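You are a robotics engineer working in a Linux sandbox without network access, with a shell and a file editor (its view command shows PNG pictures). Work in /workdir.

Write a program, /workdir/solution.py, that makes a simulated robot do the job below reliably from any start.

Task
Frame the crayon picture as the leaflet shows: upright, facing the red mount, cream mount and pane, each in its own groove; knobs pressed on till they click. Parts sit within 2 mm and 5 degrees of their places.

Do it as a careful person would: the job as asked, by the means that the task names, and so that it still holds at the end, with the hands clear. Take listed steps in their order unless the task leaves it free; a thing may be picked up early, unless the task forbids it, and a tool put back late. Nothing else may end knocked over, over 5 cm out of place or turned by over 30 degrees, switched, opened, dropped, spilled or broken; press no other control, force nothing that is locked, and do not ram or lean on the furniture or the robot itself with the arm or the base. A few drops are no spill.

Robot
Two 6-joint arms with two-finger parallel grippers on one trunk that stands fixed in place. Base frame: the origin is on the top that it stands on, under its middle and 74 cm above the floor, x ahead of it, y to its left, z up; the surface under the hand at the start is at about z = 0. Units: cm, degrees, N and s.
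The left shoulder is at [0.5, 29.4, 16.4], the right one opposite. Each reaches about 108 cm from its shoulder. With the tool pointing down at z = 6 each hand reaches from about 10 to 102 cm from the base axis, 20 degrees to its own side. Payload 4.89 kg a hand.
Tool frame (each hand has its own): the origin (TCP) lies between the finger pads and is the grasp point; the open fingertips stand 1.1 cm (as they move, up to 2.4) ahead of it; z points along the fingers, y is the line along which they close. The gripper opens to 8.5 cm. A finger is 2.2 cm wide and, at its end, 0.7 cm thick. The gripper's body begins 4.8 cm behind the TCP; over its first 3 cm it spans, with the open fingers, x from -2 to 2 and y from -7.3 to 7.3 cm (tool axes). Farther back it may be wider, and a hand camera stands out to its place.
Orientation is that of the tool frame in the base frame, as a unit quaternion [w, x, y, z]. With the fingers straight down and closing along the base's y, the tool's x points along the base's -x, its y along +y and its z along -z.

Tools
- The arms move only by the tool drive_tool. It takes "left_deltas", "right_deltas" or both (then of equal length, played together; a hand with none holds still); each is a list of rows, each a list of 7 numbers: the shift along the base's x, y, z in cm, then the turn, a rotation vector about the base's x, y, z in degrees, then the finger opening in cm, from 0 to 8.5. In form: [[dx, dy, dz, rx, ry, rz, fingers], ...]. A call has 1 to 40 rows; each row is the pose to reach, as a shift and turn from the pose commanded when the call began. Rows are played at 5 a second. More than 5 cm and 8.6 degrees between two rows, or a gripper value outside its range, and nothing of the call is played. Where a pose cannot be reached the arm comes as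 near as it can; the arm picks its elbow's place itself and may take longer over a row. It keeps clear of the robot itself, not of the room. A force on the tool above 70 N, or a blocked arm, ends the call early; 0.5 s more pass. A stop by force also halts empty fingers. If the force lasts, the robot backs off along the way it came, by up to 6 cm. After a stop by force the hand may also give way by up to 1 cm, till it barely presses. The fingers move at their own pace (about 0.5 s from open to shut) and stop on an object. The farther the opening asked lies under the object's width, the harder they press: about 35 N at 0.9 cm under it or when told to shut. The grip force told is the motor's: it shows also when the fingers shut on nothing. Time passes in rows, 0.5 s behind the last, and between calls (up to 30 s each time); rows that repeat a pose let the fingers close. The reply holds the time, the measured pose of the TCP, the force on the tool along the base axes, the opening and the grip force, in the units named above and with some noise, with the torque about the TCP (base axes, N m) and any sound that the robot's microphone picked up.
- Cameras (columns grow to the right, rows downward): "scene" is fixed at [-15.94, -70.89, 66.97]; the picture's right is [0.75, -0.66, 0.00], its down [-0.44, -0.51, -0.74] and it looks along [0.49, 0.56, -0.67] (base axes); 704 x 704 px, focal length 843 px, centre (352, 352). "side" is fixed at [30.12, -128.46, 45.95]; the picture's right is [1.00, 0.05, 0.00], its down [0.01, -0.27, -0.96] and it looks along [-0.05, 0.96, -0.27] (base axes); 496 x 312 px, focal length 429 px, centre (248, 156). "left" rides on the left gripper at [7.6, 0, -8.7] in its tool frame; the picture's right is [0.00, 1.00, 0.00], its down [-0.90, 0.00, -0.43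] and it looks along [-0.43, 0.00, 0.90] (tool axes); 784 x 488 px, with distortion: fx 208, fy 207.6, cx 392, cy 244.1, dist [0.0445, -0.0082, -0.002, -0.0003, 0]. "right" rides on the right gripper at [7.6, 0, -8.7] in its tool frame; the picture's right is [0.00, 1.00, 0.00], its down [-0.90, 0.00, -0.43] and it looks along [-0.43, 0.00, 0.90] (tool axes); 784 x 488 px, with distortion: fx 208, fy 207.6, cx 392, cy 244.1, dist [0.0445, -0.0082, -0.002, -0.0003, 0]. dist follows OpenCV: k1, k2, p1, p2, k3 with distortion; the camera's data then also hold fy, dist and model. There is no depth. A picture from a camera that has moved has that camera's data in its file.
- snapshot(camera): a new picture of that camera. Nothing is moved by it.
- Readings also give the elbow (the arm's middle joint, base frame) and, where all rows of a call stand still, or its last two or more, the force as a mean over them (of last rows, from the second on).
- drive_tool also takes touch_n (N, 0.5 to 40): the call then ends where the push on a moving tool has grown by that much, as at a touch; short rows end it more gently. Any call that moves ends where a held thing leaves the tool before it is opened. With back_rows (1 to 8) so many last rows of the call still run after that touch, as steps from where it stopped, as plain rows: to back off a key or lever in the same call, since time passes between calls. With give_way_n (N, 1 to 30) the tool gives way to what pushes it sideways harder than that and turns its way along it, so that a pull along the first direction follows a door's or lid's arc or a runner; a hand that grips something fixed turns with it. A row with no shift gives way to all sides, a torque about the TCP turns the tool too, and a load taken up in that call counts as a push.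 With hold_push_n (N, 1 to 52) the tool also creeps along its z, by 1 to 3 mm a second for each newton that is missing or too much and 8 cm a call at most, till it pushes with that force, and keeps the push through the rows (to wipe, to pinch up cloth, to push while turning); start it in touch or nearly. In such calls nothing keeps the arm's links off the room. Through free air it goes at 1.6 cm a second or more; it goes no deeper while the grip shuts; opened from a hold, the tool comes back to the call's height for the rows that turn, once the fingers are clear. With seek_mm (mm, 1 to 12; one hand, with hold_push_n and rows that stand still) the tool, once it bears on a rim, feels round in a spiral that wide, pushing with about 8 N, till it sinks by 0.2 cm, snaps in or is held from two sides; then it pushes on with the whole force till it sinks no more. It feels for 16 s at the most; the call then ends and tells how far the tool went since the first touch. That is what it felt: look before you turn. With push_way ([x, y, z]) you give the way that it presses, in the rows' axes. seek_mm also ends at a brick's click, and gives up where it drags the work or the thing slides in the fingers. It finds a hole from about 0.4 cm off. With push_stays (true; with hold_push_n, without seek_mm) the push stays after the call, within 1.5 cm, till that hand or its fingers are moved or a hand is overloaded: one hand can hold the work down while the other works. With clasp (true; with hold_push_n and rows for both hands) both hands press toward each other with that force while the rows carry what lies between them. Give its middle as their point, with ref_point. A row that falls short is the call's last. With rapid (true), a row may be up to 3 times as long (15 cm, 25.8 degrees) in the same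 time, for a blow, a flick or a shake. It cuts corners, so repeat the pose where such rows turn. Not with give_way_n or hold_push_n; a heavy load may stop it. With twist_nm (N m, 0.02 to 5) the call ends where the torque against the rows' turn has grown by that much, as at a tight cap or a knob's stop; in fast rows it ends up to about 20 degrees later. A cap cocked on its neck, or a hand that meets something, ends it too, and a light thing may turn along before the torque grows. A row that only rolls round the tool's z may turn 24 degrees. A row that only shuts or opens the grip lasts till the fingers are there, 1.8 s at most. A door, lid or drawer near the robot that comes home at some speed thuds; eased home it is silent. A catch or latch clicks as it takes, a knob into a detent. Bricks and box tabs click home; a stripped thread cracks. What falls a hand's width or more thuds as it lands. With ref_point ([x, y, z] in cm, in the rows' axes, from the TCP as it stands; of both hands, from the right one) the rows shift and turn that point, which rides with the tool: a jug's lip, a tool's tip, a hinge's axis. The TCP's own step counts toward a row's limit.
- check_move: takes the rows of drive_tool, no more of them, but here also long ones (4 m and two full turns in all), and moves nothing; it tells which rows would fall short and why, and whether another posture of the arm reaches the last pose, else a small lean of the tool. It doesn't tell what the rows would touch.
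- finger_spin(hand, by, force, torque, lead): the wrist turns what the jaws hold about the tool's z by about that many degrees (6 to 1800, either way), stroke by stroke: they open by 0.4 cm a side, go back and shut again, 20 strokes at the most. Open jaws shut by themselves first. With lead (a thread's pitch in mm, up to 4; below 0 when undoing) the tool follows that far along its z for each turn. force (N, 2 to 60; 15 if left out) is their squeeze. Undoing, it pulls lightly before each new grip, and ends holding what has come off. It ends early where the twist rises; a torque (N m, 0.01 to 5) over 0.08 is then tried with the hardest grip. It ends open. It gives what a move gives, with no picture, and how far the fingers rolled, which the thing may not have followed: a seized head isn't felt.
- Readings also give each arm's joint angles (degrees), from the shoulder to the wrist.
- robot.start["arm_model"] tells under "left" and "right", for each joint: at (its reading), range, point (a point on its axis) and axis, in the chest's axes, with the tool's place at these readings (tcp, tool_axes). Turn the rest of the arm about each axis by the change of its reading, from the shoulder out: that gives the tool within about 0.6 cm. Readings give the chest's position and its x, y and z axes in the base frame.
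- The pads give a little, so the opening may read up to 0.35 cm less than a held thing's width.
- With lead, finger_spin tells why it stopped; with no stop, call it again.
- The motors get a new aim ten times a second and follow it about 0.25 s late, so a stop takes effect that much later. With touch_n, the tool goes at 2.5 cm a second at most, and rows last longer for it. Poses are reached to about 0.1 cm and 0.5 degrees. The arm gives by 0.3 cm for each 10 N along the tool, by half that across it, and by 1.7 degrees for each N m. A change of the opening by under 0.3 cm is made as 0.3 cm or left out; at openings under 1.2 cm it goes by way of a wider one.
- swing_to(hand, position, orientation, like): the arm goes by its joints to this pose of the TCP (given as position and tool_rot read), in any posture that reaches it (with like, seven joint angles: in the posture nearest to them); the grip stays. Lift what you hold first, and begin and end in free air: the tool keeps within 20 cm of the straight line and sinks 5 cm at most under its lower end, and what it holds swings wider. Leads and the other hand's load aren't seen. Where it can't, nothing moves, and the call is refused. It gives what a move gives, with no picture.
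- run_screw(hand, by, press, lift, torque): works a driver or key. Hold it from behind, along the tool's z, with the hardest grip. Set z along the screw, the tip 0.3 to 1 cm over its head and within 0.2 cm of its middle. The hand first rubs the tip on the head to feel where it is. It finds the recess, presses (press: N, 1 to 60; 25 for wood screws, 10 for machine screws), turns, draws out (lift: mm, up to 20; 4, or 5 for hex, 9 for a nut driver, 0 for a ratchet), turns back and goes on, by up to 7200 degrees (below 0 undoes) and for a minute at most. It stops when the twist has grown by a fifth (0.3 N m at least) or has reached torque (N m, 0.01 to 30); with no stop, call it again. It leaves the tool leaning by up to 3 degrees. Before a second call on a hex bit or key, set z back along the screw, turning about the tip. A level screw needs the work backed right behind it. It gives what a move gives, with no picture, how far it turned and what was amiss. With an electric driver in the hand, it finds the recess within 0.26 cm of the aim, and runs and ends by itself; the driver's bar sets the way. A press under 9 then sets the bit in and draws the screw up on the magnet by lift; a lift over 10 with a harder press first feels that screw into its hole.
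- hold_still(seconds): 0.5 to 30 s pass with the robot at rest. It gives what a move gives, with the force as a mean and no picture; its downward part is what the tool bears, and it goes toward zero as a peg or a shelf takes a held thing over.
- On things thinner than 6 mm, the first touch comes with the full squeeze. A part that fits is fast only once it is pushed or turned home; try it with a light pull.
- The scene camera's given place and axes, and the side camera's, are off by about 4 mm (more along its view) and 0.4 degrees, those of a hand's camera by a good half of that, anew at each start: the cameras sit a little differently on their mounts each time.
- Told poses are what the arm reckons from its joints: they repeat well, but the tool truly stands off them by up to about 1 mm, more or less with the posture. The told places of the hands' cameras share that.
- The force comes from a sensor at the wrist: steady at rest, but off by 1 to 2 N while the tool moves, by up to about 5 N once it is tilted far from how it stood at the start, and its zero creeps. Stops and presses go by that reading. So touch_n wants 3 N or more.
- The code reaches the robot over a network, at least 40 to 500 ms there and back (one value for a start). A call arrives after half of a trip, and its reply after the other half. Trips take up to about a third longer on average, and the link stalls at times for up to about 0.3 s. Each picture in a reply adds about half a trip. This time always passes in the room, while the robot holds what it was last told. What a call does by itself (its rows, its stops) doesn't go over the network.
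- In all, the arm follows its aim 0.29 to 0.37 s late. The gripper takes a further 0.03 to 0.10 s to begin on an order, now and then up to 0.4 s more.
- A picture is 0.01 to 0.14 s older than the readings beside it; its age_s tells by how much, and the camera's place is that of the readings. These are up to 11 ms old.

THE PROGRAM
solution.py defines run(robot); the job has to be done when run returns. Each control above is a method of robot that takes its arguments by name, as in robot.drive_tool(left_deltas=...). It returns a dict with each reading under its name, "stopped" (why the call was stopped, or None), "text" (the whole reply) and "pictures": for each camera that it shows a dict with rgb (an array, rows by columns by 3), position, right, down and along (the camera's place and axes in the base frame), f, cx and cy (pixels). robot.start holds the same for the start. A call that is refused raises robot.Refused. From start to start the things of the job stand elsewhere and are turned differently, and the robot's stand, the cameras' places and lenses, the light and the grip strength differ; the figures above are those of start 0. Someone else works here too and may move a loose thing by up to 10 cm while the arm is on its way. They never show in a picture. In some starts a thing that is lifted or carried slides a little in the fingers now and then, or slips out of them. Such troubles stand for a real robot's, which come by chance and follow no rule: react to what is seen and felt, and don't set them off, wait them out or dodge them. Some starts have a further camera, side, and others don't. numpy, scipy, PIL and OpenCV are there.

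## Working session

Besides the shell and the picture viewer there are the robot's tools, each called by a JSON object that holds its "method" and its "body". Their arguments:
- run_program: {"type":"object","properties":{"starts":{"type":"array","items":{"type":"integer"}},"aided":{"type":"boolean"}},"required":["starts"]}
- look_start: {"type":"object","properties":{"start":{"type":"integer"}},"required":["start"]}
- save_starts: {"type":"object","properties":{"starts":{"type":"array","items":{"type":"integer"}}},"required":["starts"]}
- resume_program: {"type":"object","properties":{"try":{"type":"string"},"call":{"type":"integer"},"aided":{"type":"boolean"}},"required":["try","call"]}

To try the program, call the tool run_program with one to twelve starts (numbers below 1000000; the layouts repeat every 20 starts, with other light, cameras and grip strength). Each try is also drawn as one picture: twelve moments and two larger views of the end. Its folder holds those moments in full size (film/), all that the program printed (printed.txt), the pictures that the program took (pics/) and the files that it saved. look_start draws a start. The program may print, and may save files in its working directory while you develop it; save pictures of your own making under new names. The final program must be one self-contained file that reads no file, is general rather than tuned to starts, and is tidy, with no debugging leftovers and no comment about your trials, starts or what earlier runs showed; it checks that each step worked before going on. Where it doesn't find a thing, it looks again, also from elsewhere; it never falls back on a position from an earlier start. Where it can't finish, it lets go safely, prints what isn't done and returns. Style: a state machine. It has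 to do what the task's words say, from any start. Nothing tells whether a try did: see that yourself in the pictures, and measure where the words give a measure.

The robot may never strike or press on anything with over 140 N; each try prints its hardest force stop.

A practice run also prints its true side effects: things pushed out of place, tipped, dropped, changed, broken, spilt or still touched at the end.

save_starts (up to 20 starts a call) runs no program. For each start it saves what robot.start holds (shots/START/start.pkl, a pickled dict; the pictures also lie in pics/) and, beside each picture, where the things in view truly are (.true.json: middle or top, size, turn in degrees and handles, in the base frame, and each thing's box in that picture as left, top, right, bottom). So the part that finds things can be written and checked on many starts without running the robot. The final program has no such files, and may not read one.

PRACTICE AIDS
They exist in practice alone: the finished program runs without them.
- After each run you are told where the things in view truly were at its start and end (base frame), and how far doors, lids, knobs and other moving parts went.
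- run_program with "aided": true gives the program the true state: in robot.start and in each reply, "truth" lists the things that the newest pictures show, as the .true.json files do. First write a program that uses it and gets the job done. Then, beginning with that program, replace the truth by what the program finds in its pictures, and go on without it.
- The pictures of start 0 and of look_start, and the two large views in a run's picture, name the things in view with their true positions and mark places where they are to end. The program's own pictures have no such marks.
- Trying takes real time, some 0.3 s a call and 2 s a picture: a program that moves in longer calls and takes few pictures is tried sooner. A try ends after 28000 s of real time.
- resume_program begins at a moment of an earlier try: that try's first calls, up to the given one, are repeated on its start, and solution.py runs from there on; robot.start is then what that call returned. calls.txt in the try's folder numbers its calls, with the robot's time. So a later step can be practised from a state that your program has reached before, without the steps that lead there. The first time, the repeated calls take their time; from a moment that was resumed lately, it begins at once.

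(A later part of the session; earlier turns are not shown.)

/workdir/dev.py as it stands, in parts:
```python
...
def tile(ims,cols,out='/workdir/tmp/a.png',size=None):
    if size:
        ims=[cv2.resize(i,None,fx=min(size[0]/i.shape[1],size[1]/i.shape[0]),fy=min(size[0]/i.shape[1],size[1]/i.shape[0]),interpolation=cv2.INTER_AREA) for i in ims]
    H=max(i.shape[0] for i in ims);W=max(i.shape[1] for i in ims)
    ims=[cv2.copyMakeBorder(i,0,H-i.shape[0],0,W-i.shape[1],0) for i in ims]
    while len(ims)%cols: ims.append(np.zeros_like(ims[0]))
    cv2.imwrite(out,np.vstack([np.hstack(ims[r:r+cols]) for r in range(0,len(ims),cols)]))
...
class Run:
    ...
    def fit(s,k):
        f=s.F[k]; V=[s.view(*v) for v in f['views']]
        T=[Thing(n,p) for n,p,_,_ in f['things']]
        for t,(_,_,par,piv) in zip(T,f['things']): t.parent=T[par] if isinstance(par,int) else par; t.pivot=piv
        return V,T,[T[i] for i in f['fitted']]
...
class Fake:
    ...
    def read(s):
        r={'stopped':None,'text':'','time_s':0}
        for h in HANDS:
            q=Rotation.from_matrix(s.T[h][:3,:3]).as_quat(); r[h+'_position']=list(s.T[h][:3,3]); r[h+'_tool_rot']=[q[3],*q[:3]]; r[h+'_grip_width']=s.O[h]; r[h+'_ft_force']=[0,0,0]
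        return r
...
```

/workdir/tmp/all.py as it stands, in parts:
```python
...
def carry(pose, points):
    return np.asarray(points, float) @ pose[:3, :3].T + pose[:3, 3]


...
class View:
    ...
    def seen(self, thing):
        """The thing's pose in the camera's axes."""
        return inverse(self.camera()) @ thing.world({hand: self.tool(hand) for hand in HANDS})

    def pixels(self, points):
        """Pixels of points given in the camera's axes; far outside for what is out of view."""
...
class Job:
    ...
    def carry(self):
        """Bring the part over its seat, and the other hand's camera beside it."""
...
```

```bash
cd /workdir && cat src/h_plan.py
```

```text
# --------------------------------------------------------------------------
# The frame, and how to take each part to it
# --------------------------------------------------------------------------

@dataclass
class Handling:
    """How one kind of part is put in. Heights count from the part's seat."""
    hover: float    # height at which it is measured and aimed
    entry: float    # height at which it enters its opening
    caught: float   # height below which it is safely in its opening
    slack: float    # height from which it may be left to sink in
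    push: float     # force that takes it in
    slant: float    # how far the fingers may be from upright
    spins: tuple    # turns of the part that come to the same


POST = Handling(5.2, SOCKET_DEPTH, 0.8, 0.2, 12, 62, (0,))
SHEET = Handling(17.0, POST_TOP - SOCKET_DEPTH - 0.05, 7.0, 6.0, 4, 50, (0, 180))
RAIL = Handling(5.0, PEG_TOP - POST_TOP, 2.1, 0.8, 12, 45, (0, 180))
KNOB = Handling(3.8, PEG_TOP - POST_TOP - RAIL_TOP, 0.8, 0.4, 10, 22, tuple(range(0, 360, 30)))
HANDLING = {"post": POST, "rail": RAIL, "knob": KNOB, **dict.fromkeys(SHEETS, SHEET)}

RELEASE_OPENING, SCOOP_OPENING, SLIDE_OPENING = 1.6, 3.0, 4.0
DETOUR_COST = 120


class Frame:
    """The foot with the parts that are in place, and where the next one belongs."""

    def __init__(self, foot):
        self.foot, self.parts = foot, []

    def wanted(self):
        return ORDER[len(self.parts)] if len(self.parts) < len(ORDER) else None

    def picture_spin(self):
        """The turn of the picture on the foot; before it is in, the one that faces the robot."""
        if len(self.parts) > 2:
            return 0 if self.parts[2].pose[1, 1] > 0 else 180
        return 0 if self.foot.pose[0, 1] < 0 else 180

    def seat(self, spin, index=None):
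        """The pose on the foot of the next part, or of the one with that place in the order."""
        index = len(self.parts) if index is None else index
        name = ORDER[index]
        if name == "post":
            return turn(z=180 * index) @ shift(-SOCKET_X, 0, FOOT_TOP - SOCKET_DEPTH)
        first, second = (post.pose for post in self.parts[:2])
        if name == "knob":
            return flat(*carry((first, second)[index % 2], (PEG_X, 0, POST_TOP + RAIL_TOP)), spin)
        front = np.cos(np.radians(spin if name == "picture" else self.picture_spin()))
        x, y = (PEG_X, 0) if name == "rail" else (0.4, front * GROOVES[SHEETS.index(name)])
        start, end = carry(first, (x, y, POST_TOP)), carry(second, (x, -y, POST_TOP))
        middle, yaw = (start + end) / 2, np.degrees(np.arctan2(*(end - start)[1::-1]))
        return flat(*middle[:2], middle[2] if name == "rail" else GROOVE_END, yaw + spin)

    def misfit(self, part, index=None):
        """The six-vector from the nearest of its seats to a part."""
        offs = [gap(self.foot.pose @ self.seat(spin, index) @ part.shape.centre, part.world() @ part.shape.centre)
                for spin in HANDLING[part.name].spins]
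        return min(offs, key=np.linalg.norm) * (1, 1, 1, 1, 1, part.name != "knob")

    def fits(self, part, index=None):
        off = self.misfit(part, index)
        return np.linalg.norm(off[:3]) < 0.25 and np.linalg.norm(off[3:]) < 5


@dataclass
class Grasp:
    pose: np.ndarray    # the tool in the part's axes
    width: float        # of the part between the pads
    cost: float


@dataclass
class Pick:
    hand: str
    part: Thing
    grasp: Grasp
    opening: float
    direct: bool        # whether the grasp also serves at the seat


def slant(tool):
    return 180 - tilt_of(tool)


def both_ways(*amounts):
    return sorted({sign * amount for amount in amounts for sign in (1, -1)}, key=abs)


def sheet_edges():
    """Places along a sheet's edges: their frames, with z outward, the sheet's length behind them and a cost."""
    for quarter, cost in ((0, 0), (90, 20), (180, 10), (270, 20)):
        length, half = (SHEET_TOP, SHEET_HALF) if quarter % 180 == 0 else (2 * SHEET_HALF, SHEET_TOP / 2)
        for along in both_ways(0, 0.35 * half, 0.7 * half):
            yield shift(z=SHEET_TOP / 2) @ turn(y=quarter) @ shift(along, 0, length / 2), length, cost + 9 * abs(along)


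def grasps(name):
    """The ways to hold a part. A side is a frame with z toward the hand and y along the closing line."""
    shape, centre, yaws = SHAPES[name], SHAPES[name].centre, (0, 180)
    if name == "post":
        sides = [(shift(z=z) @ turn(z=yaw), width, cost + 4 * (11.6 - z))
                 for yaw, width, cost in ((0, 3.6, 0), (90, 2.0, 12)) for z in (11.6, 9, 6.5, 4, 2)]
        depths, leans = (1.0, 0.0), both_ways(*range(0, 61, 10), 75, 90, 110)
    elif name == "rail":
        sides = [(centre @ shift(x) @ turn(x=roll) @ shift(z=rise), width, 4 * abs(x)) for x in both_ways(0, 3, 6)
                 for roll, rise, width in ((0, 0, 3.6), (90, 1.1, RAIL_TOP), (-90, 1.1, RAIL_TOP))]
        depths, leans = (1.3, 0.5, 0.1), both_ways(0, 10, 20, 35)
    elif name == "knob":
        sides, yaws = [(centre, 2.2, 0)], range(0, 360, 30)
        depths, leans = (0.72, 0.4, 0.15), both_ways(0, 10, 20, 30, *range(45, 181, 15))
    else:
        sides = [(edge @ shift(z=-1), 0.2, cost) for edge, _, cost in sheet_edges()]
        depths, leans = (2.2, 0.8), both_ways(0, 10, 20, 28, 35, 42)
    found = [Grasp(side @ hand_pose((0, 0, 0), yaw, lean) @ shift(z=depth - fingertip(width)), width,
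                   cost + 15 * (depths[0] - depth) + 0.5 * abs(lean) + 4 * (lean < 0))
             for (side, width, cost), yaw, depth, lean in itertools.product(sides, yaws, depths, leans)]
    return [grasp for grasp in found if box_gap(PALM, inverse(grasp.pose), shape.bulk) > 0.3]


@dataclass
class Scoop:
    """A finger under the edge of a lying sheet, which it raises about the opposite edge."""
    hand: str
    edge: np.ndarray    # on the sheet's lower edge, x into the sheet and z out of its upper face
    length: float
    roll: float
    dip: float          # of the fingers into the sheet's plane
    reach: float        # of the finger under the sheet

    def hinged(self, angle):
        return self.edge @ about(shift(self.length), turn(y=angle))

    def tool(self, angle, dip, reach, play=0.0):
        finger = shift(reach - fingertip(SCOOP_OPENING), 0, SCOOP_OPENING / 2 - play) @ turn(y=90) @ turn(z=self.roll)
        return self.hinged(angle) @ turn(y=dip) @ finger

    def entry(self, back=0.0):
        return self.tool(0, self.dip, self.reach - back, 0.2)

    def arc(self, steps):
        """The angles of the sheet and the tool's poses till the sheet stands steep, in line with the fingers."""
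        last = max(70 + np.degrees(np.arcsin(self.edge[2, 0])), self.dip)
        return [(angle, self.tool(angle, self.dip * (1 - angle / last), self.reach))
                for angle in np.linspace(0, last, steps + 1)[1:]]


def far_cost(hand, pose):
    return 1.5 * np.clip(-SIDE[hand] * pose[1, 3], 0, 30)


class Planner:
    """Chooses moves that keep the hands clear of everything they are not meant to touch."""

    def __init__(self, rig, frame):
        self.rig, self.frame = rig, frame
        self.roots = {OTHER[hand]: rig.posture(hand, parkings(hand)[0]).root[:8] for hand in HANDS}

    def spare(self, hand, tools, opening, part, margin=ROOM_MARGIN, load=None):
        """The least room at some tool poses, capped, and below 0 if one of them will not do."""
        rig, least = self.rig, 1.5
        for tool in tools:
            if rig.room(place_spheres(tool, pad_spheres(opening)), part) < 0.04:
                return -1.0
            least = min(least, rig.clearance(hand, tool, opening, self.roots[hand], load, part, margin))
            if least < 0 or abs(rig.posture(hand, tool).roll) > 165:
                return -1.0
        return least

    def strain(self, hand, tool, room):
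        return 6 * (1.5 - room) + abs(self.rig.posture(hand, tool).roll) / 60

    def release_height(self, tool, width, part):
        """How near its seat the hand can take a part and still open, or None if not near enough."""
        opening = width + RELEASE_OPENING
        spheres = np.vstack([pad_spheres(width), pad_spheres(opening), hand_spheres(opening) + (0, 0, 0, ROOM_MARGIN)])
        heights = np.arange(0, HANDLING[part.name].slack + 0.01, 0.2)

        def clear(height):
            return self.rig.room(place_spheres(shift(z=height) @ tool, spheres), part) > 0.05

        return next(filter(clear, heights)) if clear(heights[-1]) else None

    def fitting(self, hand, part, grasp):
        """The cost and spin of the best way to put a part in with a grasp, or None."""
        handling, frame, options = HANDLING[part.name], self.frame, []
        for spin in handling.spins if slant(grasp.pose) < handling.slant else ():
            tool = frame.foot.pose @ frame.seat(spin) @ grasp.pose
            height = self.release_height(tool, grasp.width, part)
            if height is not None:
                room = self.spare(hand, [shift(z=h) @ tool for h in (height, handling.hover)],
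                                  grasp.width + RELEASE_OPENING, part)
                if room >= 0:
                    unusual = part.name in SHEETS and spin != frame.picture_spin()
                    options.append((self.strain(hand, tool, room) + 2 * height + 12 * unusual, spin))
        return min(options, default=None)

    def liftable(self, hand, tool, grasp, part):
        load = place_spheres(inverse(grasp.pose), part.shape.spheres())
        return self.spare(hand, [shift(z=rise) @ tool for rise in (3, 7)], grasp.width, part, load=load) >= 0

    def pick(self, parts):
        """The best way to take one of the parts as it stands or lies, or None."""
        options, best, least = [], None, np.inf
        for part, grasp in itertools.product(parts, grasps(parts[0].name)):
            tool = part.world() @ grasp.pose
            if slant(tool) < 58 + 3 * tool[2, 3]:
                cost = grasp.cost + 0.5 * slant(tool) + 30 * abs(tool[2, 1])
                options += [(cost + far_cost(hand, tool), hand, part, grasp, tool) for hand in HANDS]
        for cost, hand, part, grasp, tool in sorted(options, key=lambda option: option[0]):
            if cost > least:
                break
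            for opening, cramp in ((grasp.width + 2.4, 0), (grasp.width + 1.1, 10)):
                room = self.spare(hand, [tool @ shift(z=-back) for back in (0, 1.5, 3, 6)], opening, part)
                if room >= 0 and self.liftable(hand, tool, grasp, part):
                    fitting = self.fitting(hand, part, grasp)
                    cost += cramp + self.strain(hand, tool, room)
                    cost += fitting[0] if fitting else DETOUR_COST + 0.7 * slant(grasp.pose)
                    if cost < least:
                        best, least = Pick(hand, part, grasp, opening, bool(fitting)), cost
                    break
        return best

    def sweeps_clear(self, part, poses):
        """Whether a part can go through the poses and meet no more than it touches now."""
        spheres = part.shape.spheres()
        rooms = (self.rig.room(place_spheres(pose, spheres), part) for pose in [part.world()] + poses)
        least = min(next(rooms), 0) - 0.25
        return all(room > least for room in rooms)

    def scoop(self, part, pose):
        """The best way to get a finger under a sheet that lies at a pose, or None."""
        options = []
        for (place, length, cost), pitch in itertools.product(sheet_edges(), (40, 48, 58)):
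            place = pose @ place
            inward, up = -place[:3, 2], place[:3, 1] * np.sign(place[2, 1])
            edge = rigid(place[:3, 3] - 0.1 * up, np.c_[inward, np.cross(up, inward), up])
            dip = max(pitch + np.degrees(np.arcsin(inward[2])), 0)
            for reach in (1.6, 1.2, 0.9) if dip < 60 and inward[2] > -0.8 and abs(edge[2, 1]) < 0.4 else ():
                probe = Scoop("left", edge, length, 90, dip, reach)
                if self.rig.room(place_spheres(probe.entry(), pad_spheres(SCOOP_OPENING)), part) > 0.15:
                    options += [(cost + dip - 25 * reach + far_cost(hand, edge), Scoop(hand, edge, length, roll, dip, reach))
                                for hand in HANDS for roll in (90, -90)]
                    break
        for _, scoop in sorted(options, key=lambda option: option[0]):
            angles, tools = zip(*scoop.arc(5))
            tools = [scoop.entry(back) for back in (0, 2, 4)] + list(tools)
            raised = [scoop.hinged(angle) @ inverse(scoop.edge) @ pose for angle in angles]
            if self.spare(scoop.hand, tools, SCOOP_OPENING, part, 0.2) >= 0 and self.sweeps_clear(part, raised):
                return scoop
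        return None

    def slide(self, part):
        """The hand, its pose on a flat sheet and the shortest shift that lets a finger under, or None."""
        pose, centre = part.world(), part.world() @ part.shape.centre

        def borne(point, inset):
            sphere = np.array([[*point[:2], centre[2, 3] - 0.5, 0]])
            return all(self.rig.room(sphere + (x, y, 0, 0), part) < 0 for x, y, _ in grid(*[(-inset, inset)] * 2, 0))

        if abs(pose[2, 1]) < 0.995 or not borne(centre[:3, 3], 0):
            return None
        bars = [pose @ place @ shift(z=-0.6) for place, _, _ in list(sheet_edges())[::5]]
        presses = [hand_pose(bar[:3, 3] + (0, 0, 0.1 + fingertip(SLIDE_OPENING)), yaw_of(bar) + yaw)
                   for bar in bars for yaw in (90, -90)]
        for distance, bearing in itertools.product(np.arange(1.5, 20, 1.5), range(0, 360, 15)):
            way = carry(turn(z=yaw_of(presses[0]) + bearing), (distance, 0, 0))
            moves = [shift(*way * share) for share in np.linspace(0, 1, int(distance / 2) + 2)]
            if not (borne(centre[:3, 3] + way, 1.5) and self.sweeps_clear(part, [move @ pose for move in moves])
                    and self.scoop(part, moves[-1] @ pose) and self.scoop(part, shift(*-0.7 * way / distance) @ moves[-1] @ pose)):
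                continue
            for press, hand in sorted(itertools.product(presses, HANDS), key=lambda pair: far_cost(pair[1], pair[0])):
                tips = [carry(move @ press, (0, y, 0)) for move in (moves[0], moves[-1]) for y in both_ways(2.4)]
                if all(borne(tip, 0.3) for tip in tips) and self.spare(
                        hand, [move @ press for move in moves] + [shift(z=6) @ press], SLIDE_OPENING, part) >= 0:
                    return hand, press, way
        return None

    def meetings(self, hand, part):
        """Poses in the air at which the other hand can take a sheet, each with a grasp that serves at the seat."""
        rig, taker, chance, options = self.rig, OTHER[hand], np.random.default_rng(7), []
        fit = [grasp for grasp in grasps(part.name) if grasp.cost < 26 and self.fitting(taker, part, grasp)]
        for axes in Rotation.random(6000 if fit else 0, chance).as_matrix():
            pose = rigid(chance.uniform((28, -18, 24), (52, 18, 42)), axes) @ inverse(part.shape.centre)
            grasp = fit[chance.integers(len(fit))]
            slants = slant(pose @ inverse(part.pose)), slant(pose @ grasp.pose)
            if max(slants) < 100:
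                options.append((sum(slants) + 3 * grasp.cost, pose @ inverse(part.pose), pose @ grasp.pose, grasp))
        load = place_spheres(part.pose, part.shape.spheres())
        for _, giving, taking, grasp in sorted(options, key=lambda option: option[0]):
            givers = [rig.posture(hand, giving @ shift(z=-back), 2.6) for back in (0, 5)]
            others = np.vstack([np.vstack([giver.spheres, giver.pads]) for giver in givers])
            if (all(giver.reached and abs(giver.roll) < 160 for giver in givers)
                    and abs(rig.posture(taker, taking).roll) < 160
                    and all(rig.clearance(taker, taking @ shift(z=-back), 2.6, others) > 0.3 for back in (0, 9))
                    and all(rig.clearance(hand, giving @ shift(z=-back), 2.6, load=load) > 0.5 for back in (0, 5))):
                yield giving, grasp

    def restings(self, hand, part, width):
        """Tool poses that set a held part on a free piece of the table: a sheet flat, the rest upright."""
        tool = hand_pose((0, 0, 0), 0)
        top = tool @ part.pose @ turn(x=90 * (part.name in SHEETS))
        axis = np.cross(top[:3, 2], UP)
        axis = axis / np.linalg.norm(axis) if np.linalg.norm(axis) > 0.01 else tool[:3, 1]
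        tilt, spheres = tilt_of(top), place_spheres(part.pose, part.shape.spheres())
        places = grid(np.arange(14, 56, 3), np.arange(-51, 52, 3), 4.6)
        places = [place for place in places if self.rig.room(np.array([[*place, 4.5]])) > 0]
        places.sort(key=lambda place: np.linalg.norm(place[:2] - (36, 16 * SIDE[hand])))
        for left in (0, 90) if part.name == "post" else range(0, 181, 15):
            for place, yaw in itertools.product(places[:60] if abs(tilt - left) < 58 else (), range(0, 360, 45)):
                pose = turn(z=yaw) @ turn(*axis * (tilt - left)) @ tool
                corners = carry(pose @ part.pose, part.shape.corners)
                pose = shift(*(place - corners.mean(0))[:2], -corners[:, 2].min()) @ pose
                around = place_spheres(pose, spheres) * (1, 1, 0, 0) + (0, 0, 4.6, 4.5)
                if self.rig.room(around) > 0 and self.spare(hand, [pose, pose @ shift(z=-4)], width + 1.0, part, 0.5) >= 0:
                    yield pose
```

```bash
cd /workdir && cat dev.py && cat devsrc/log.py && cat devsrc/x3.py && cat devsrc/drop.py && cat lg.sh && ls runs | tail -12
```

```text
import pickle,glob,json,os
src=''.join(open(f).read() for f in sorted(glob.glob('/workdir/src/*.py')))
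open('/workdir/tmp/all.py','w').write(src)
exec(compile(src,'/workdir/tmp/all.py','exec'))
np.set_printoptions(precision=3,suppress=True,linewidth=200)
def camT(c):
    M=np.c_[c['right'],c['down'],c['along']]
    return rigid(c['position'],Rotation.from_matrix(M).as_matrix())
def qT(p,q): return rigid(p,Rotation.from_quat([q[1],q[2],q[3],q[0]]).as_matrix())
def overlay(view,fitted,things=(),scale=2,crop=None,width=1.5):
    im=cv2.resize(view.rgb[...,::-1].astype(np.uint8),None,fx=scale,fy=scale,interpolation=cv2.INTER_CUBIC)
    pts=[]
    for th in fitted:
        t=Trace(view,th,things,6)
        if not len(t.points): continue
        a,w=t.match(width)
        for o,n,ww in zip(t.origin,t.normal,w):
            p=(o+0.5)*scale-0.5; d=np.array([n[1],-n[0]])*scale*0.8
            cv2.line(im,tuple(((p-d)*16).astype(int).tolist()),tuple(((p+d)*16).astype(int).tolist()),(0,255,0) if ww>0.4 else (0,0,255),1,cv2.LINE_AA,4)
        pts.append(t.origin)
    if crop=='auto' and pts:
        P=np.vstack(pts); lo=np.maximum(P.min(0)-15,0).astype(int); hi=(P.max(0)+15).astype(int); crop=(*lo,*hi)
    if crop is not None and crop!='auto': im=im[int(crop[1]*scale):int(crop[3]*scale),int(crop[0]*scale):int(crop[2]*scale)]
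    return im
def tile(ims,cols,out='/workdir/tmp/a.png',size=None):
    if size:
        ims=[cv2.resize(i,None,fx=min(size[0]/i.shape[1],size[1]/i.shape[0]),fy=min(size[0]/i.shape[1],size[1]/i.shape[0]),interpolation=cv2.INTER_AREA) for i in ims]
    H=max(i.shape[0] for i in ims);W=max(i.shape[1] for i in ims)
    ims=[cv2.copyMakeBorder(i,0,H-i.shape[0],0,W-i.shape[1],0) for i in ims]
    while len(ims)%cols: ims.append(np.zeros_like(ims[0]))
    cv2.imwrite(out,np.vstack([np.hstack(ims[r:r+cols]) for r in range(0,len(ims),cols)]))
def fitdims(make,x0,things_of,views,iters=6,width=1.0,others=()):
    """joint fit of shape dimensions (numeric) and poses"""
    x=np.array(x0,float)
    for it in range(iters):
        sh=make(x)
        for t in things_of: t.shape=sh
        refine(things_of,views,list(things_of)+list(others),(width,))
        unk=list(things_of)+[v.offset for v in views]+list({id(v.mount):v.mount for v in views}.values())
        unk=[u for u in unk if u.sigma.any()]
        sig=np.concatenate([u.sigma for u in unk]); free=sig>0
        J=[];A=[];W=[]
        for v in views:
            for th in things_of:
                th.shape=sh
                t=Trace(v,th,list(things_of)+list(others),6)
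                if not len(t.points): continue
                eye=inverse(v.seen(th))[:3,3]
                E=sh.edges(eye); e=E[t.edge]; al=np.linalg.norm(t.points-e[:,0],axis=1)/np.linalg.norm(e[:,1]-e[:,0],axis=1)
                cols=[]
                for k in range(len(x)):
                    x2=x.copy();x2[k]+=1e-5;E2=make(x2).edges(eye)
                    if len(E2)!=len(E): cols.append(np.zeros(len(al)));continue
                    e2=E2[t.edge];p2=e2[:,0]+(e2[:,1]-e2[:,0])*al[:,None]
                    c=np.sum((v.pixels(carry(v.seen(th),p2))-t.origin)*t.normal,1)*1e5
                    cols.append(np.where(np.abs(c)<500,c,0))
                a,w=t.match(width)
                J.append(np.c_[t.slopes(unk)[:,free],np.array(cols).T]);A.append(a);W.append(w*t.weight/0.49)
        J=np.vstack(J);A=np.concatenate(A);W=np.concatenate(W)
        off=np.r_[np.concatenate([gap(u.guess,u.pose) for u in unk])[free],np.zeros(len(x))]
        pr=np.r_[sig[free]**-2,np.full(len(x),10.)]
        N=J.T@(J*W[:,None])+np.diag(pr); st=np.linalg.solve(N,J.T@(W*A)-off*pr)
        x+=st[-len(x):]; s=np.zeros(len(sig)); s[free]=st[:-len(x)]
        for u,o in zip(unk,s.reshape(-1,6)): u.pose=u.pose@nudge(o)
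    print('dims',x,'sd',np.sqrt(np.diag(np.linalg.inv(N)))[-len(x):],'rms',np.sqrt(np.average(A**2,weights=W)))
    return x
def truth_things(T):
    out=[]
    for t in T:
        n,c,y=t['name'],t['centre'],t['yaw']; z=t['foot_top_z'][0]
        if 'foot' in n: out.append(Thing('foot',flat(c[0],c[1],0,y)))
        elif 'post' in n: out.append(Thing('post',flat(c[0],c[1],z,y)))
        elif 'rail' in n: out.append(Thing('rail',flat(c[0],c[1],z,y)))
        elif 'knob' in n: out.append(Thing('knob',flat(c[0],c[1],z,y)))
        elif 'board' in n: out.append(Thing('board',flat(c[0],c[1],0,y)))
        elif 'leaflet' in n: out.append(Thing('leaflet',flat(c[0],c[1],0,y+90)@shift(-9.65)))
        else:
            k='red mount' if 'red' in n else 'cream mount' if 'cream' in n else 'pane' if 'pane' in n else 'picture'
            out.append(Thing(k,flat(*c,y)@turn(x=-t['tilt'])@shift(z=-6.04)))
    return out
def load_start(i):
    s=pickle.load(open(f'/workdir/shots/{i}/start.pkl','rb')); T={}
    for f in sorted(glob.glob(f'/workdir/shots/{i}/pics/*.true.json')):
        for t in json.load(open(f))['things']: T[(t['name'],tuple(t['centre']))]=t
    tools={h:qT(s[h+'_position'],s[h+'_tool_rot']) for h in HANDS}
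    V={h:View(s['pictures'][h],h,tools,{h:8.5 for h in HANDS},Unknown(CAMERA_MOUNT)) for h in HANDS}
    return s,truth_things(T.values()),V
def load_views(d):
    out,truth=pickle.load(open(d+'/views.pkl','rb'))
    m={h:Unknown(CAMERA_MOUNT) for h in HANDS}
    n=int(d.split('start')[-1])%20
    return [View(p,h,t,o,m[h]) for p,h,t,o in out],load_start(n)[1]

class Run:
    def __init__(s,d):
        s.d=d if '/' in d else glob.glob('/workdir/runs/*'+d)[-1]
        s.V,s.F=pickle.load(open(s.d+'/fits.pkl','rb'))
    def view(s,i,off=None,mount=CAMERA_MOUNT):
        p,h,t,o=s.V[i]; p=dict(p); p['rgb']=cv2.imdecode(p['png'],1)
        v=View(p,h,t,o,Unknown(mount)); v.id=i
        if off is not None: v.offset=Unknown(off)
        return v
    def fit(s,k):
        f=s.F[k]; V=[s.view(*v) for v in f['views']]
        T=[Thing(n,p) for n,p,_,_ in f['things']]
        for t,(_,_,par,piv) in zip(T,f['things']): t.parent=T[par] if isinstance(par,int) else par; t.pivot=piv
        return V,T,[T[i] for i in f['fitted']]
    def show(s,ks,scale=2,crop='auto',cols=2,size=(780,490)):
        ims=[]
        for k in ks:
            V,T,Fi=s.fit(k); ims+=[overlay(v,Fi,T,scale,crop) for v in V]
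        tile(ims,cols,size=size)
class Fake:
    class Refused(Exception): pass
    def __init__(s,tools=None,openings=None):
        s.T=dict(tools or {'left':hand_pose((46,33,40),0),'right':hand_pose((46,-33,40),0)}); s.O=dict(openings or {'left':8.5,'right':8.5})
        s.start=s.read(); s.start['arm_model']={'left':{'point':[[6,42,0]]},'right':{'point':[[6,-42,0]]}}; s.start['chest position']=[0,0,16.4]
    def read(s):
        r={'stopped':None,'text':'','time_s':0}
        for h in HANDS:
            q=Rotation.from_matrix(s.T[h][:3,:3]).as_quat(); r[h+'_position']=list(s.T[h][:3,3]); r[h+'_tool_rot']=[q[3],*q[:3]]; r[h+'_grip_width']=s.O[h]; r[h+'_ft_force']=[0,0,0]
        return r
    def drive_tool(s,**k):
        for h in HANDS:
            if h+'_deltas' in k:
                row=k[h+'_deltas'][-1]; s.T[h]=rigid(s.T[h][:3,3]+row[:3],turn(*row[3:6])[:3,:3]@s.T[h][:3,:3]); s.O[h]=row[6]
        return s.read()
import io
def load_job(run,call,state=None):
    S=pickle.load(open(glob.glob('/workdir/runs/*'+run)[-1]+'/states.pkl','rb'))
    n,st,data=[s for s in S if s[0]==call and (state is None or s[1]==state)][0]
    fake=Fake()
    class U(pickle.Unpickler):
        def persistent_load(s,p): return globals()[p[1]] if p[0]=='c' else SHAPES[p[1]] if p[0]=='s' else fake
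    job=U(io.BytesIO(data)).load()
    fake.T=job.rig.tools(); fake.O={h:job.rig.opening(h) for h in HANDS}
    return job
import pickle, time as _time, copy as _copy, traceback as _tb
np.set_printoptions(precision=2,suppress=True,linewidth=200)
_L=open('log.txt','w'); _VIEWS=[]; _FITS=[]; _JOB=[None]
def _log(*a):
    t=_JOB[0].rig.reading['time_s'] if _JOB[0] else 0
    print('%6.1f'%t,*a,file=_L,flush=True)
def _six(p): return np.r_[p[:3,3],rotvec(p[:3,:3])]
def _wrap(cls,name,after=None,before=None):
    f=getattr(cls,name)
    def g(self,*a,**k):
        b=before(self,*a,**k) if before else None
        r=f(self,*a,**k)
        if after: after(self,r,b,*a,**k)
        return r
    setattr(cls,name,g)
import io as _io
_STATES=[]
class _P(pickle.Pickler):
    def persistent_id(s,o):
        if isinstance(o,type) and globals().get(o.__name__) is o and o is not Rotation: return ('c',o.__name__)
        if isinstance(o,Shape): return ('s',[k for k,v in SHAPES.items() if v is o][0])
        if type(o).__name__=='_Count': return ('r',0)
def _dump(job):
    r,t=job.rig.reading,job.trouble; job.rig.reading={k:v for k,v in r.items() if k not in('pictures','truth')}; job.trouble=None
    b=_io.BytesIO(); _P(b).dump(job); job.rig.reading,job.trouble=r,t; return b.getvalue()
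def _load(data,robot):
    class U(pickle.Unpickler):
        def persistent_load(s,p): return globals()[p[1]] if p[0]=='c' else SHAPES[p[1]] if p[0]=='s' else robot
    return U(_io.BytesIO(data)).load()
def _state(name):
    f=getattr(Job,name)
    def g(self):
        _STATES.append((_N[0],name,_dump(self)))
        _log('==',name.upper(),self.part.name if self.part else '',self.hand or '','call',_N[0],'cpu %.0f'%_time.process_time())
        try: return f(self)
        except Trouble as e: _log('!! TROUBLE',e); raise
    setattr(Job,name,g)
for _s in State:
    if _s.name!='DONE': _state(_s.name.lower())
def _truth(rig,p):
    w={'red mount':'red','cream mount':'cream','picture':'crayon'}.get(p.name,p.name)
    return [(t['centre'],t['yaw'],t['tilt']) for t in _TRUTH.values() if w in t['name']]
_TRUTH={}
def _looked(self,v,b,hand):
    v.id=len(_VIEWS); v.call=_N[0]
    _VIEWS.append(({'png':cv2.imencode('.png',v.rgb.astype(np.uint8))[1],'f':v.focal[0],'fy':v.focal[1],'cx':v.centre[0]+.5,'cy':v.centre[1]+.5,'dist':v.dist},hand,v.tools,v.openings))
_wrap(Rig,'look',_looked)
def _snap(views,things,fitted):
    al=list(things)+[t for t in fitted if t not in things]
    for t in list(al):
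        if isinstance(t.parent,Thing) and t.parent not in al: al.append(t.parent)
    return dict(views=[(v.id,v.offset.pose.copy(),v.mount.pose.copy()) for v in views],
        things=[(t.name,t.pose.copy(),al.index(t.parent) if isinstance(t.parent,Thing) else t.parent,t.pivot.copy()) for t in al],fitted=[al.index(t) for t in fitted])
_refine=refine; _QUIET=[False]
def refine(fitted,views,things,*a,**k):
    before=[t.pose.copy() for t in fitted]
    r=_refine(fitted,views,things,*a,**k)
    if things and not _QUIET[0]:
        _FITS.append(_snap(views,things,fitted))
        if len(fitted)>1: _log('  joint#%d'%(len(_FITS)-1),[v.id for v in views],' | '.join('%s %.2f %s'%(t.name,s,gap(b@t.pivot,t.pose@t.pivot)) for t,s,b in zip(fitted,r,before)),'off',_six(views[-1].offset.pose))
    return r
def _fitted(self,r,b,thing,views,*a,**k):
    if self.rig.things: _log('  fit#%d'%(len(_FITS)-1),thing.name,[v.id for v in views],'%.2f'%r,'moved',gap(b@thing.pivot,thing.pose@thing.pivot))
_wrap(Scout,'fit',_fitted,lambda self,t,*a,**k:t.pose.copy())
def _drove(self,r,b,hand,poses,grip=None,**o):
    tx=self.reading['text']; snd=[l for l in tx.split('\n') if 'sound' in l.lower() or 'microph' in l.lower() or 'heard' in l.lower()]
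    if o or r or snd or len(poses)==3 and grip is not None:
        j=_JOB[0]; h='rel %s'%gap(j.tool_over_seat(0)@j.part.pose,self.tool(hand)@j.part.pose) if j.part is not None and j.part.parent==hand else 'miss %s'%gap(poses[-1],self.tool(hand))
        _log('  drive',hand,o,h,'F',self.force(hand),'open %.2f'%self.opening(hand),'STOP '+str(r)[:90] if r else '',snd or '')
_wrap(Rig,'drive',_drove)
_wrap(Job,'plan',lambda s,r,b:s.part and _log('  plan',s.hand,s.part.name,*(('grasp',split_pose(s.move.grasp.pose),'open',s.move.opening,'direct',s.move.direct) if r is State.APPROACH else ('entry',split_pose(s.move.entry()),'dip %.0f'%s.move.dip,s.move.reach,s.move.length) if r is State.SCOOP else (s.move[-1],))))
_wrap(Scout,'find',lambda s,r,b,p,*a:_log('  FOUND',p.name,(p.world()@p.shape.centre)[:3,3],'z axis',p.world()[:3,2],'y axis',p.world()[:3,1],_truth(s.rig,p)))
_wrap(Frame,'fits',lambda s,r,b,p,*a:_log('  misfit',p.name,s.misfit(p,*a)))
_wrap(Scout,'calibrate',lambda s,r,b,h,f:_log('  mount',h,gap(CAMERA_MOUNT,s.rig.mounts[h].pose),'foot',_six(f.pose)))
_wrap(Scout,'survey',lambda s,r,b:_log('  found',[(t.name,_six(t.pose)[[0,1,5]].round(1).tolist()) for t in s.rig.things[:4]]))
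_wrap(Scout,'name_sheets',lambda s,r,b,sh:_log('  sheets',[(t.name,_six(t.pose)[[0,1,5]].round(1).tolist()) for t in sh]))
_N=[0]
class _Count:
    def __init__(s,r): s.r=r; s.start=r.start; s.Refused=r.Refused; s.T=open('texts.txt','w')
    def __getattr__(s,n):
        f=getattr(s.r,n)
        def g(**k):
            _N[0]+=1; o=f(**k)
            if o.get('truth'):
                for nm in {t['name'] for t in o['truth']}:
                    for i,t in enumerate([t for t in o['truth'] if t['name']==nm]): _TRUTH[nm,i]=t
            if n!='snapshot': print(_N[0],n,{a:b for a,b in k.items() if 'deltas' not in a},o['text'],file=s.T,flush=True)
            return o
        return g
RESUME=None
def run(robot):
    robot=_Count(robot)
    if RESUME:
        import base64
        _N[0]=RESUME[0]; job=_load(base64.b64decode(RESUME[2]),robot)
        job.rig.reading=robot.start; first=[getattr(State,RESUME[1].upper())]; sv=Job.survey
        Job.survey=lambda s: first.pop() if first else sv(s)
    else: job=Job(robot)
    _JOB[0]=job
    try: job.run()
    except Exception: _log(_tb.format_exc()); raise
    finally:
        pickle.dump((_VIEWS,_FITS),open('fits.pkl','wb')); pickle.dump(_STATES,open('states.pkl','wb'))
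        print('mounted',len(job.frame.parts) if job.frame else 0,'clicks',job.rig.clicks)
def _ins(self):
    rig,hand=self.rig,self.hand
    for h in (3.0,2.75,2.6,2.45,2.3,2.15):
        rig.lower(hand,self.height()-h,0.08,12)
        rig.drive(hand,[rig.tool(hand)]*3,touch_n=30)
        _log('T',rig.reading[hand+'_wrist_torque'])
        if h in (3.0,2.6,2.15):
            views=self.both_views(); near=self.frame.parts[:2]; F=[self.frame.foot,self.part]+near; P=[t.pose.copy() for t in F]
            F[0].expect(FOOT_SIGMA); F[1].expect(HELD_SIGMA)
            for t in near: t.expect(np.array(SEATED_SIGMA)*3)
            refine(F,views,rig.things)
            W=self.part.world(rig.tools()); _log('pegs',[carry(inverse(W)@p.world(),(PEG_X,0,PEG_TOP)).round(3) for p in near],[(t['name'],t['centre'],t['yaw'],t['tilt']) for t in _TRUTH.values() if 'post' in t['name'] or 'rail' in t['name']])
            for t,p in zip(F,P): t.pose=p
    return State.DONE
Job.insert=_ins
DROPS=[]   # (part index, fraction of the carry)
_drive0=Rig.drive; _CARRYING=[False]
_carry0=Job.carry
def _carry(self):
    _CARRYING[0]=True
    try: return _carry0(self)
    finally: _CARRYING[0]=False
Job.carry=_carry
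def _dropping(self,hand,poses,grip=None,**o):
    j=_JOB[0]
    if _CARRYING[0] and DROPS and self.load(hand) and DROPS[0][0]<=len(j.frame.parts) and len(poses)>6:
        k,f=DROPS.pop(0)
        if k==len(j.frame.parts):
            d=np.r_[0,np.cumsum([np.linalg.norm((a-b)[:2,3])+0.02 for a,b in zip(poses,poses[1:])])]
            n=int(np.clip(np.searchsorted(d,f*d[-1]),2,len(poses)-1))
            if n>30: _drive0(self,hand,poses[:n-8]); poses=poses[n-8:]; n=8
            rows=self.rows(hand,poses[:n+2],self.tool(hand))
            for r in rows[n-1:]: r[6]=j.width+1.5
            self.reading=self.robot.drive_tool(**{hand+'_deltas':rows})
            _log('  INDUCED DROP',j.part.name,(poses[n-1]@j.part.pose)[:3,3])
            return 'dropped'
    return _drive0(self,hand,poses,grip,**o)
Rig.drive=_dropping
#!/bin/bash
# usage: lg.sh run [from-regex] [to-regex]
d=$(ls -d /workdir/runs/*$1 | tail -1)
sed -n "/${2:-SURVEY}/,/${3:-NOTHING}/p" $d/log.txt | grep -v "drive.*{} miss" | sed 's/  */ /g; s/\[ /[/g; s/-0\. /0 /g; s/0\. /0 /g; s/STOP stopped in row/STOP/; s/ hand): the force on the tool changed by as much as was asked.*/) touch/' | cut -c1-${W:-190}
027_start107
027_start43
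027_start48
028_start103
028_start122
028_start127
028_start128
028_start132
028_start134
029_start134
030_start128
031_start128
```

```bash
cd /workdir && cat runs/031_start128/log.txt | cut -c1-400; cat > tmp/r1.py <<'E'
exec(open('/workdir/dev.py').read())
R=Run('031_start128')
print(len(R.V),len(R.F))
ims=[]
V,T,Fi=R.fit(0)
for v in V:
    rail=[t for t in T if t.name=='rail'][0]
    for x in (-9.3,9.3):
        p=v.pixels(carry(v.seen(rail),np.array([[x,0,0.7]])))[0]
        c=(max(int(p[0])-45,0),max(int(p[1])-45,0),int(p[0])+45,int(p[1])+45)
        im=np.clip(v.rgb[c[1]:c[3],c[0]:c[2],::-1]*1.5,0,255).astype(np.uint8)
        ims.append(cv2.resize(im,None,fx=6,fy=6,interpolation=cv2.INTER_CUBIC))
tile(ims,2)
E
./py tmp/r1.py
```

```text
 597.7   drive right {'touch_n': 12} rel [ 0.02 -0.01  2.94  0.13  0.08  0.3 ] F [ 0.5  0.6 -1.1] open 3.60  
 599.4   drive right {'touch_n': 30} rel [ 0.02 -0.01  2.94  0.13  0.08  0.3 ] F [ 0.9  0.9 -1. ] open 3.60  
 599.4 T [-0.1, 0.13, 0.01]
 599.4   joint#0 [0, 1] foot 0.80 [ 0.03 -0.2  -0.02 -0.   -0.   -0.02] | rail 0.75 [-0.   -0.01 -0.02 -0.06 -0.05  0.1 ] | post 0.79 [-0.03  0.02  0.   -0.04 -0.05 -0.08] | post 0.73 [ 0.03 -0.    0.    0.   -0.02  0.37] off [-0.04 -0.   -0.02  0.05 -0.05 -0.12]
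 599.4 pegs [array([-9.3 , -0.12, -0.35]), array([ 9.25, -0.21, -0.39])] [('grooved frame post', [37.6, 13.0, 9.4], -135.0, 0), ('grooved frame post', [24.9, 0.3, 9.4], 45.0, 0), ('frame top rail', [31.1, 6.8, 18.7], 45.0, 0)]
 603.0   drive right {'touch_n': 12} rel [ 0.01 -0.    2.8   0.13  0.08  0.3 ] F [ 0.6  0.8 -0.8] open 3.60  
 604.8   drive right {'touch_n': 30} rel [ 0.01 -0.    2.81  0.13  0.08  0.3 ] F [ 0.4  0.7 -0.9] open 3.60  
 604.8 T [-0.09, 0.06, 0.0]
 606.5   drive right {'touch_n': 12} rel [0.02 0.   2.58 0.13 0.08 0.3 ] F [ 0.9  0.5 -1. ] open 3.60  
 608.3   drive right {'touch_n': 30} rel [0.02 0.   2.58 0.13 0.08 0.3 ] F [ 1.1  0.6 -1. ] open 3.60  
 608.3 T [-0.06, 0.16, 0.0]
 608.3   joint#1 [2, 3] foot 0.77 [ 0.02 -0.17 -0.02 -0.   -0.   -0.05] | rail 0.77 [ 0.03 -0.01  0.03 -0.04 -0.37 -0.21] | post 0.77 [ 0.    0.02 -0.   -0.09 -0.06  0.11] | post 0.74 [ 0.06 -0.02 -0.    0.04  0.04  0.29] off [ 0.01  0.01 -0.    0.06 -0.08 -0.1 ]
 608.3 pegs [array([-9.26, -0.03,  0.1 ]), array([ 9.23, -0.21, -0.03])] [('grooved frame post', [37.6, 13.0, 9.4], -135.0, 0), ('grooved frame post', [24.9, 0.3, 9.4], 45.0, 0), ('frame top rail', [31.1, 6.8, 18.4], 45.0, 0)]
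 611.9   drive right {'touch_n': 12} rel [ 0.04  0.    2.48  0.15 -0.18  0.3 ] F [0.9 0.  0.1] open 3.60  
 613.6   drive right {'touch_n': 30} rel [ 0.04  0.    2.48  0.15 -0.18  0.3 ] F [ 0.6 -0.1  0.2] open 3.60  
 613.6 T [0.08, 0.02, 0.01]
 615.3   drive right {'touch_n': 12} rel [ 0.   -0.01  2.35  0.06 -0.39  0.19] F [0.8 0.6 2.4] open 3.60  
 617.1   drive right {'touch_n': 30} rel [ 0.   -0.01  2.35  0.06 -0.39  0.19] F [1.1 0.5 2.2] open 3.60  
 617.1 T [0.19, -0.1, 0.01]
 618.8   drive right {'touch_n': 12} rel [ 0.05 -0.01  2.23  0.06 -0.39  0.19] F [0.8 0.2 2.8] open 3.60  
 620.5   drive right {'touch_n': 30} rel [ 0.05 -0.01  2.22  0.06 -0.39  0.19] F [0.8 0.2 2.7] open 3.60  
 620.5 T [0.2, -0.12, 0.01]
 620.5   joint#2 [4, 5] foot 0.77 [ 0.01 -0.17 -0.02 -0.   -0.   -0.  ] | rail 0.78 [ 0.02 -0.01  0.03  0.   -1.34 -0.11] | post 0.77 [ 0.01  0.05 -0.02 -0.18 -0.07 -0.21] | post 0.73 [ 0.05 -0.01  0.01  0.01  0.01  0.68] off [ 0.02  0.    0.03  0.05 -0.06 -0.13]
 620.5 pegs [array([-9.3 , -0.01,  0.67]), array([ 9.2 , -0.19,  0.1 ])] [('grooved frame post', [37.6, 13.0, 9.4], -135.0, 0), ('grooved frame post', [24.8, 0.3, 9.4], 45.0, 0), ('frame top rail', [31.1, 6.8, 18.0], 45.0, 2)]
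6 3
```

View /workdir/tmp/a.png

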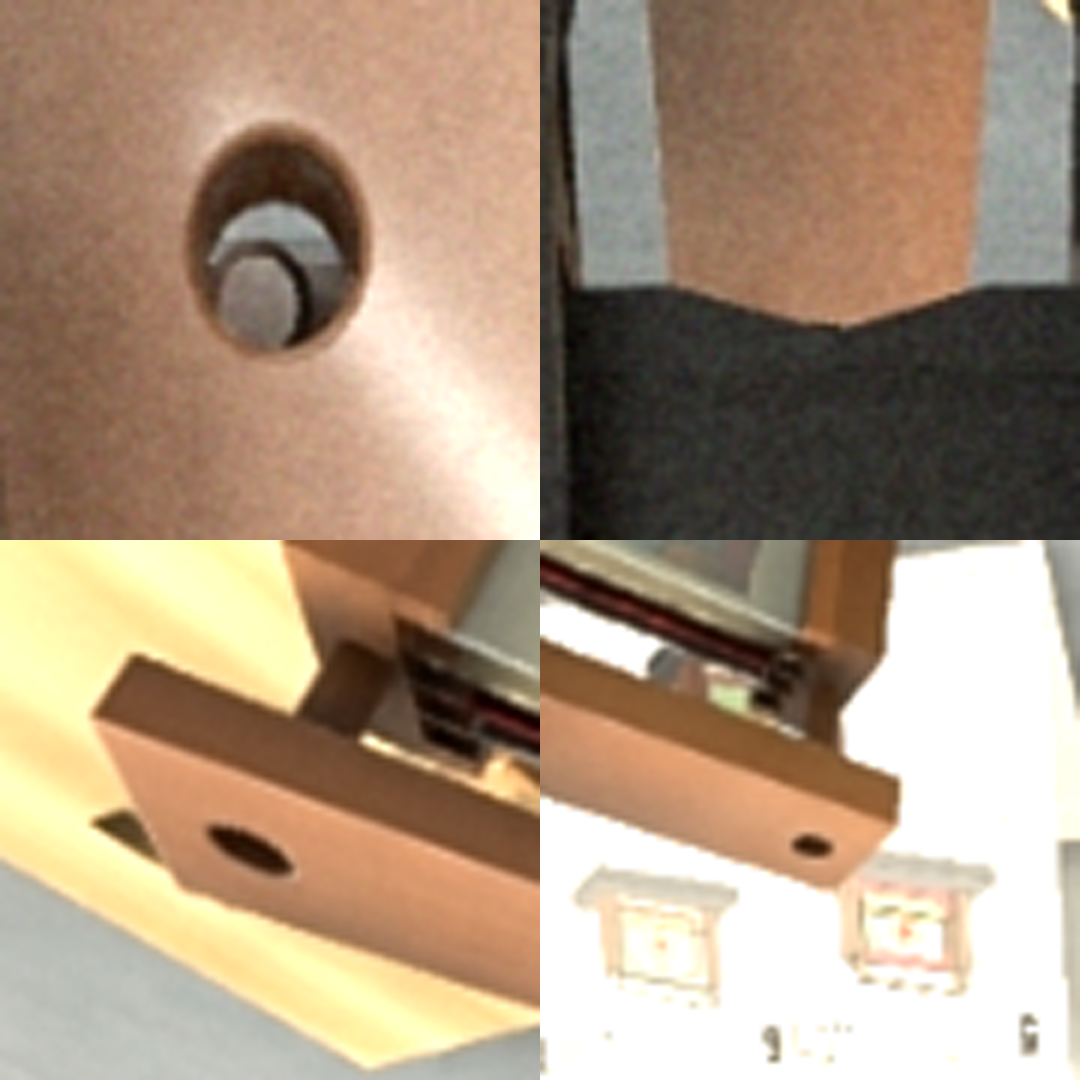

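```bash
cd /workdir && grep -n "==" runs/028_start128/log.txt | grep -n rail | head; W=330 ./lg.sh 028_start128 "VERIFY pane" "RECOVER" | head -50
```

```text
53:201: 554.0 == APPROACH rail right call 213 cpu 97
54:205: 570.0 == GRASP rail right call 219 cpu 98
55:209: 578.7 == CARRY rail right call 223 cpu 98
56:211: 588.1 == ALIGN rail right call 226 cpu 99
57:217: 596.3 == INSERT rail right call 231 cpu 101
58:221: 602.8 == RECOVER rail right call 233 cpu 101
59:225: 611.2 == EXAMINE rail right call 237 cpu 101
60:231: 630.9 == CARRY rail right call 244 cpu 126
61:234: 674.8 == ALIGN rail right call 248 cpu 133
62:240: 681.8 == INSERT rail right call 252 cpu 134
 554.0 == VERIFY pane left call 211 cpu 95
 554.0 fit#196 foot [57, 58] 0.84 moved [0.13 0.06 0.03 0 0 -0.13]
 554.0 fit#198 pane [57, 58] 0.84 moved [0 0.03 -0.01 -0.01 0.05 0.11]
 554.0 fit#200 pane [57, 58] 0.68 moved [0.01 0.02 -0.03 0.02 0.04 0.11]
 554.0 fit#202 pane [57, 58] 0.67 moved [0.06 0.01 0.01 0.08 0 0.1 ]
 554.0 misfit pane [0 0.03 -0.01 -0.01 0.05 0.11]
 554.0 == PLAN left call 213 cpu 97
 554.0 plan right rail grasp [0 0 1.7 0 0 0 ] open 6.0 direct True
 554.0 == APPROACH rail right call 213 cpu 97
 564.9 fit#205 board [59] 0.91 moved [-0.01 0 0 0 0 0.01]
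 564.9 fit#208 rail [59] 0.72 moved [0.07 0.02 -0.02 0 0.02 -0.04]
 570.0 drive right {'touch_n': 5} miss [0.01 0 -0.07 0.22 0.11 0.26] F [0.7 0.4 -0.1] open 6.01 
 570.0 == GRASP rail right call 219 cpu 98
 577.2 drive right {'touch_n': 15} rel [-18.48 -13.68 -10.54 -0.23 0.02 -39.75] F [0.6 0.6 -1.4] open 3.60 
 578.7 == CARRY rail right call 223 cpu 98
 584.0 fit#212 board [61] 0.93 moved [-0.03 0.01 0 0 0 -0.07]
 588.1 == ALIGN rail right call 226 cpu 99
 588.1 fit#215 foot [62, 63] 0.90 moved [-0.06 0.04 -0.02 0 0 0 ]
 588.1 fit#218 rail [62, 63] 0.79 moved [0 -0.01 0.06 -0.09 0.07 -0.14]
 588.1 fit#221 rail [62, 63] 0.53 moved [0 -0.03 -0.64 0.05 2.33 -0.21]
 588.1 joint#222 [62, 63] foot 0.88 [-0.04 0.1 -0.01 0 0 0.13] | rail 0.78 [0 0 0.01 -0.03 0.07 -0.01] | post 0.81 [-0.01 0.01 0 0 0.02 0.01] | post 0.72 [0.03 0.01 0 -0.01 0.03 0.11] off [0.01 0.07 -0.06 0.02 0.11 -0.11]
 596.3 drive right {'touch_n': 3} rel [-0.01 -0.02 3.05 0.23 0.03 0.3 ] F [0.8 0.6 -1. ] open 3.60 
 596.3 == INSERT rail right call 231 cpu 101
 600.7 drive right {'touch_n': 12} rel [0.02 0 1.94 0.23 -0.59 0.19] F [0.3 0.5 2.6] open 3.60 
 602.8 drive right {'touch_n': 12} rel [-0.03 -0.04 1.21 0 -0.24 0.19] F [0.2 0.2 -2.5] open 3.60 STOP 6 (right) touch
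 602.8 !! TROUBLE the rail did not go in
 602.8 == RECOVER rail right call 233 cpu 101
```

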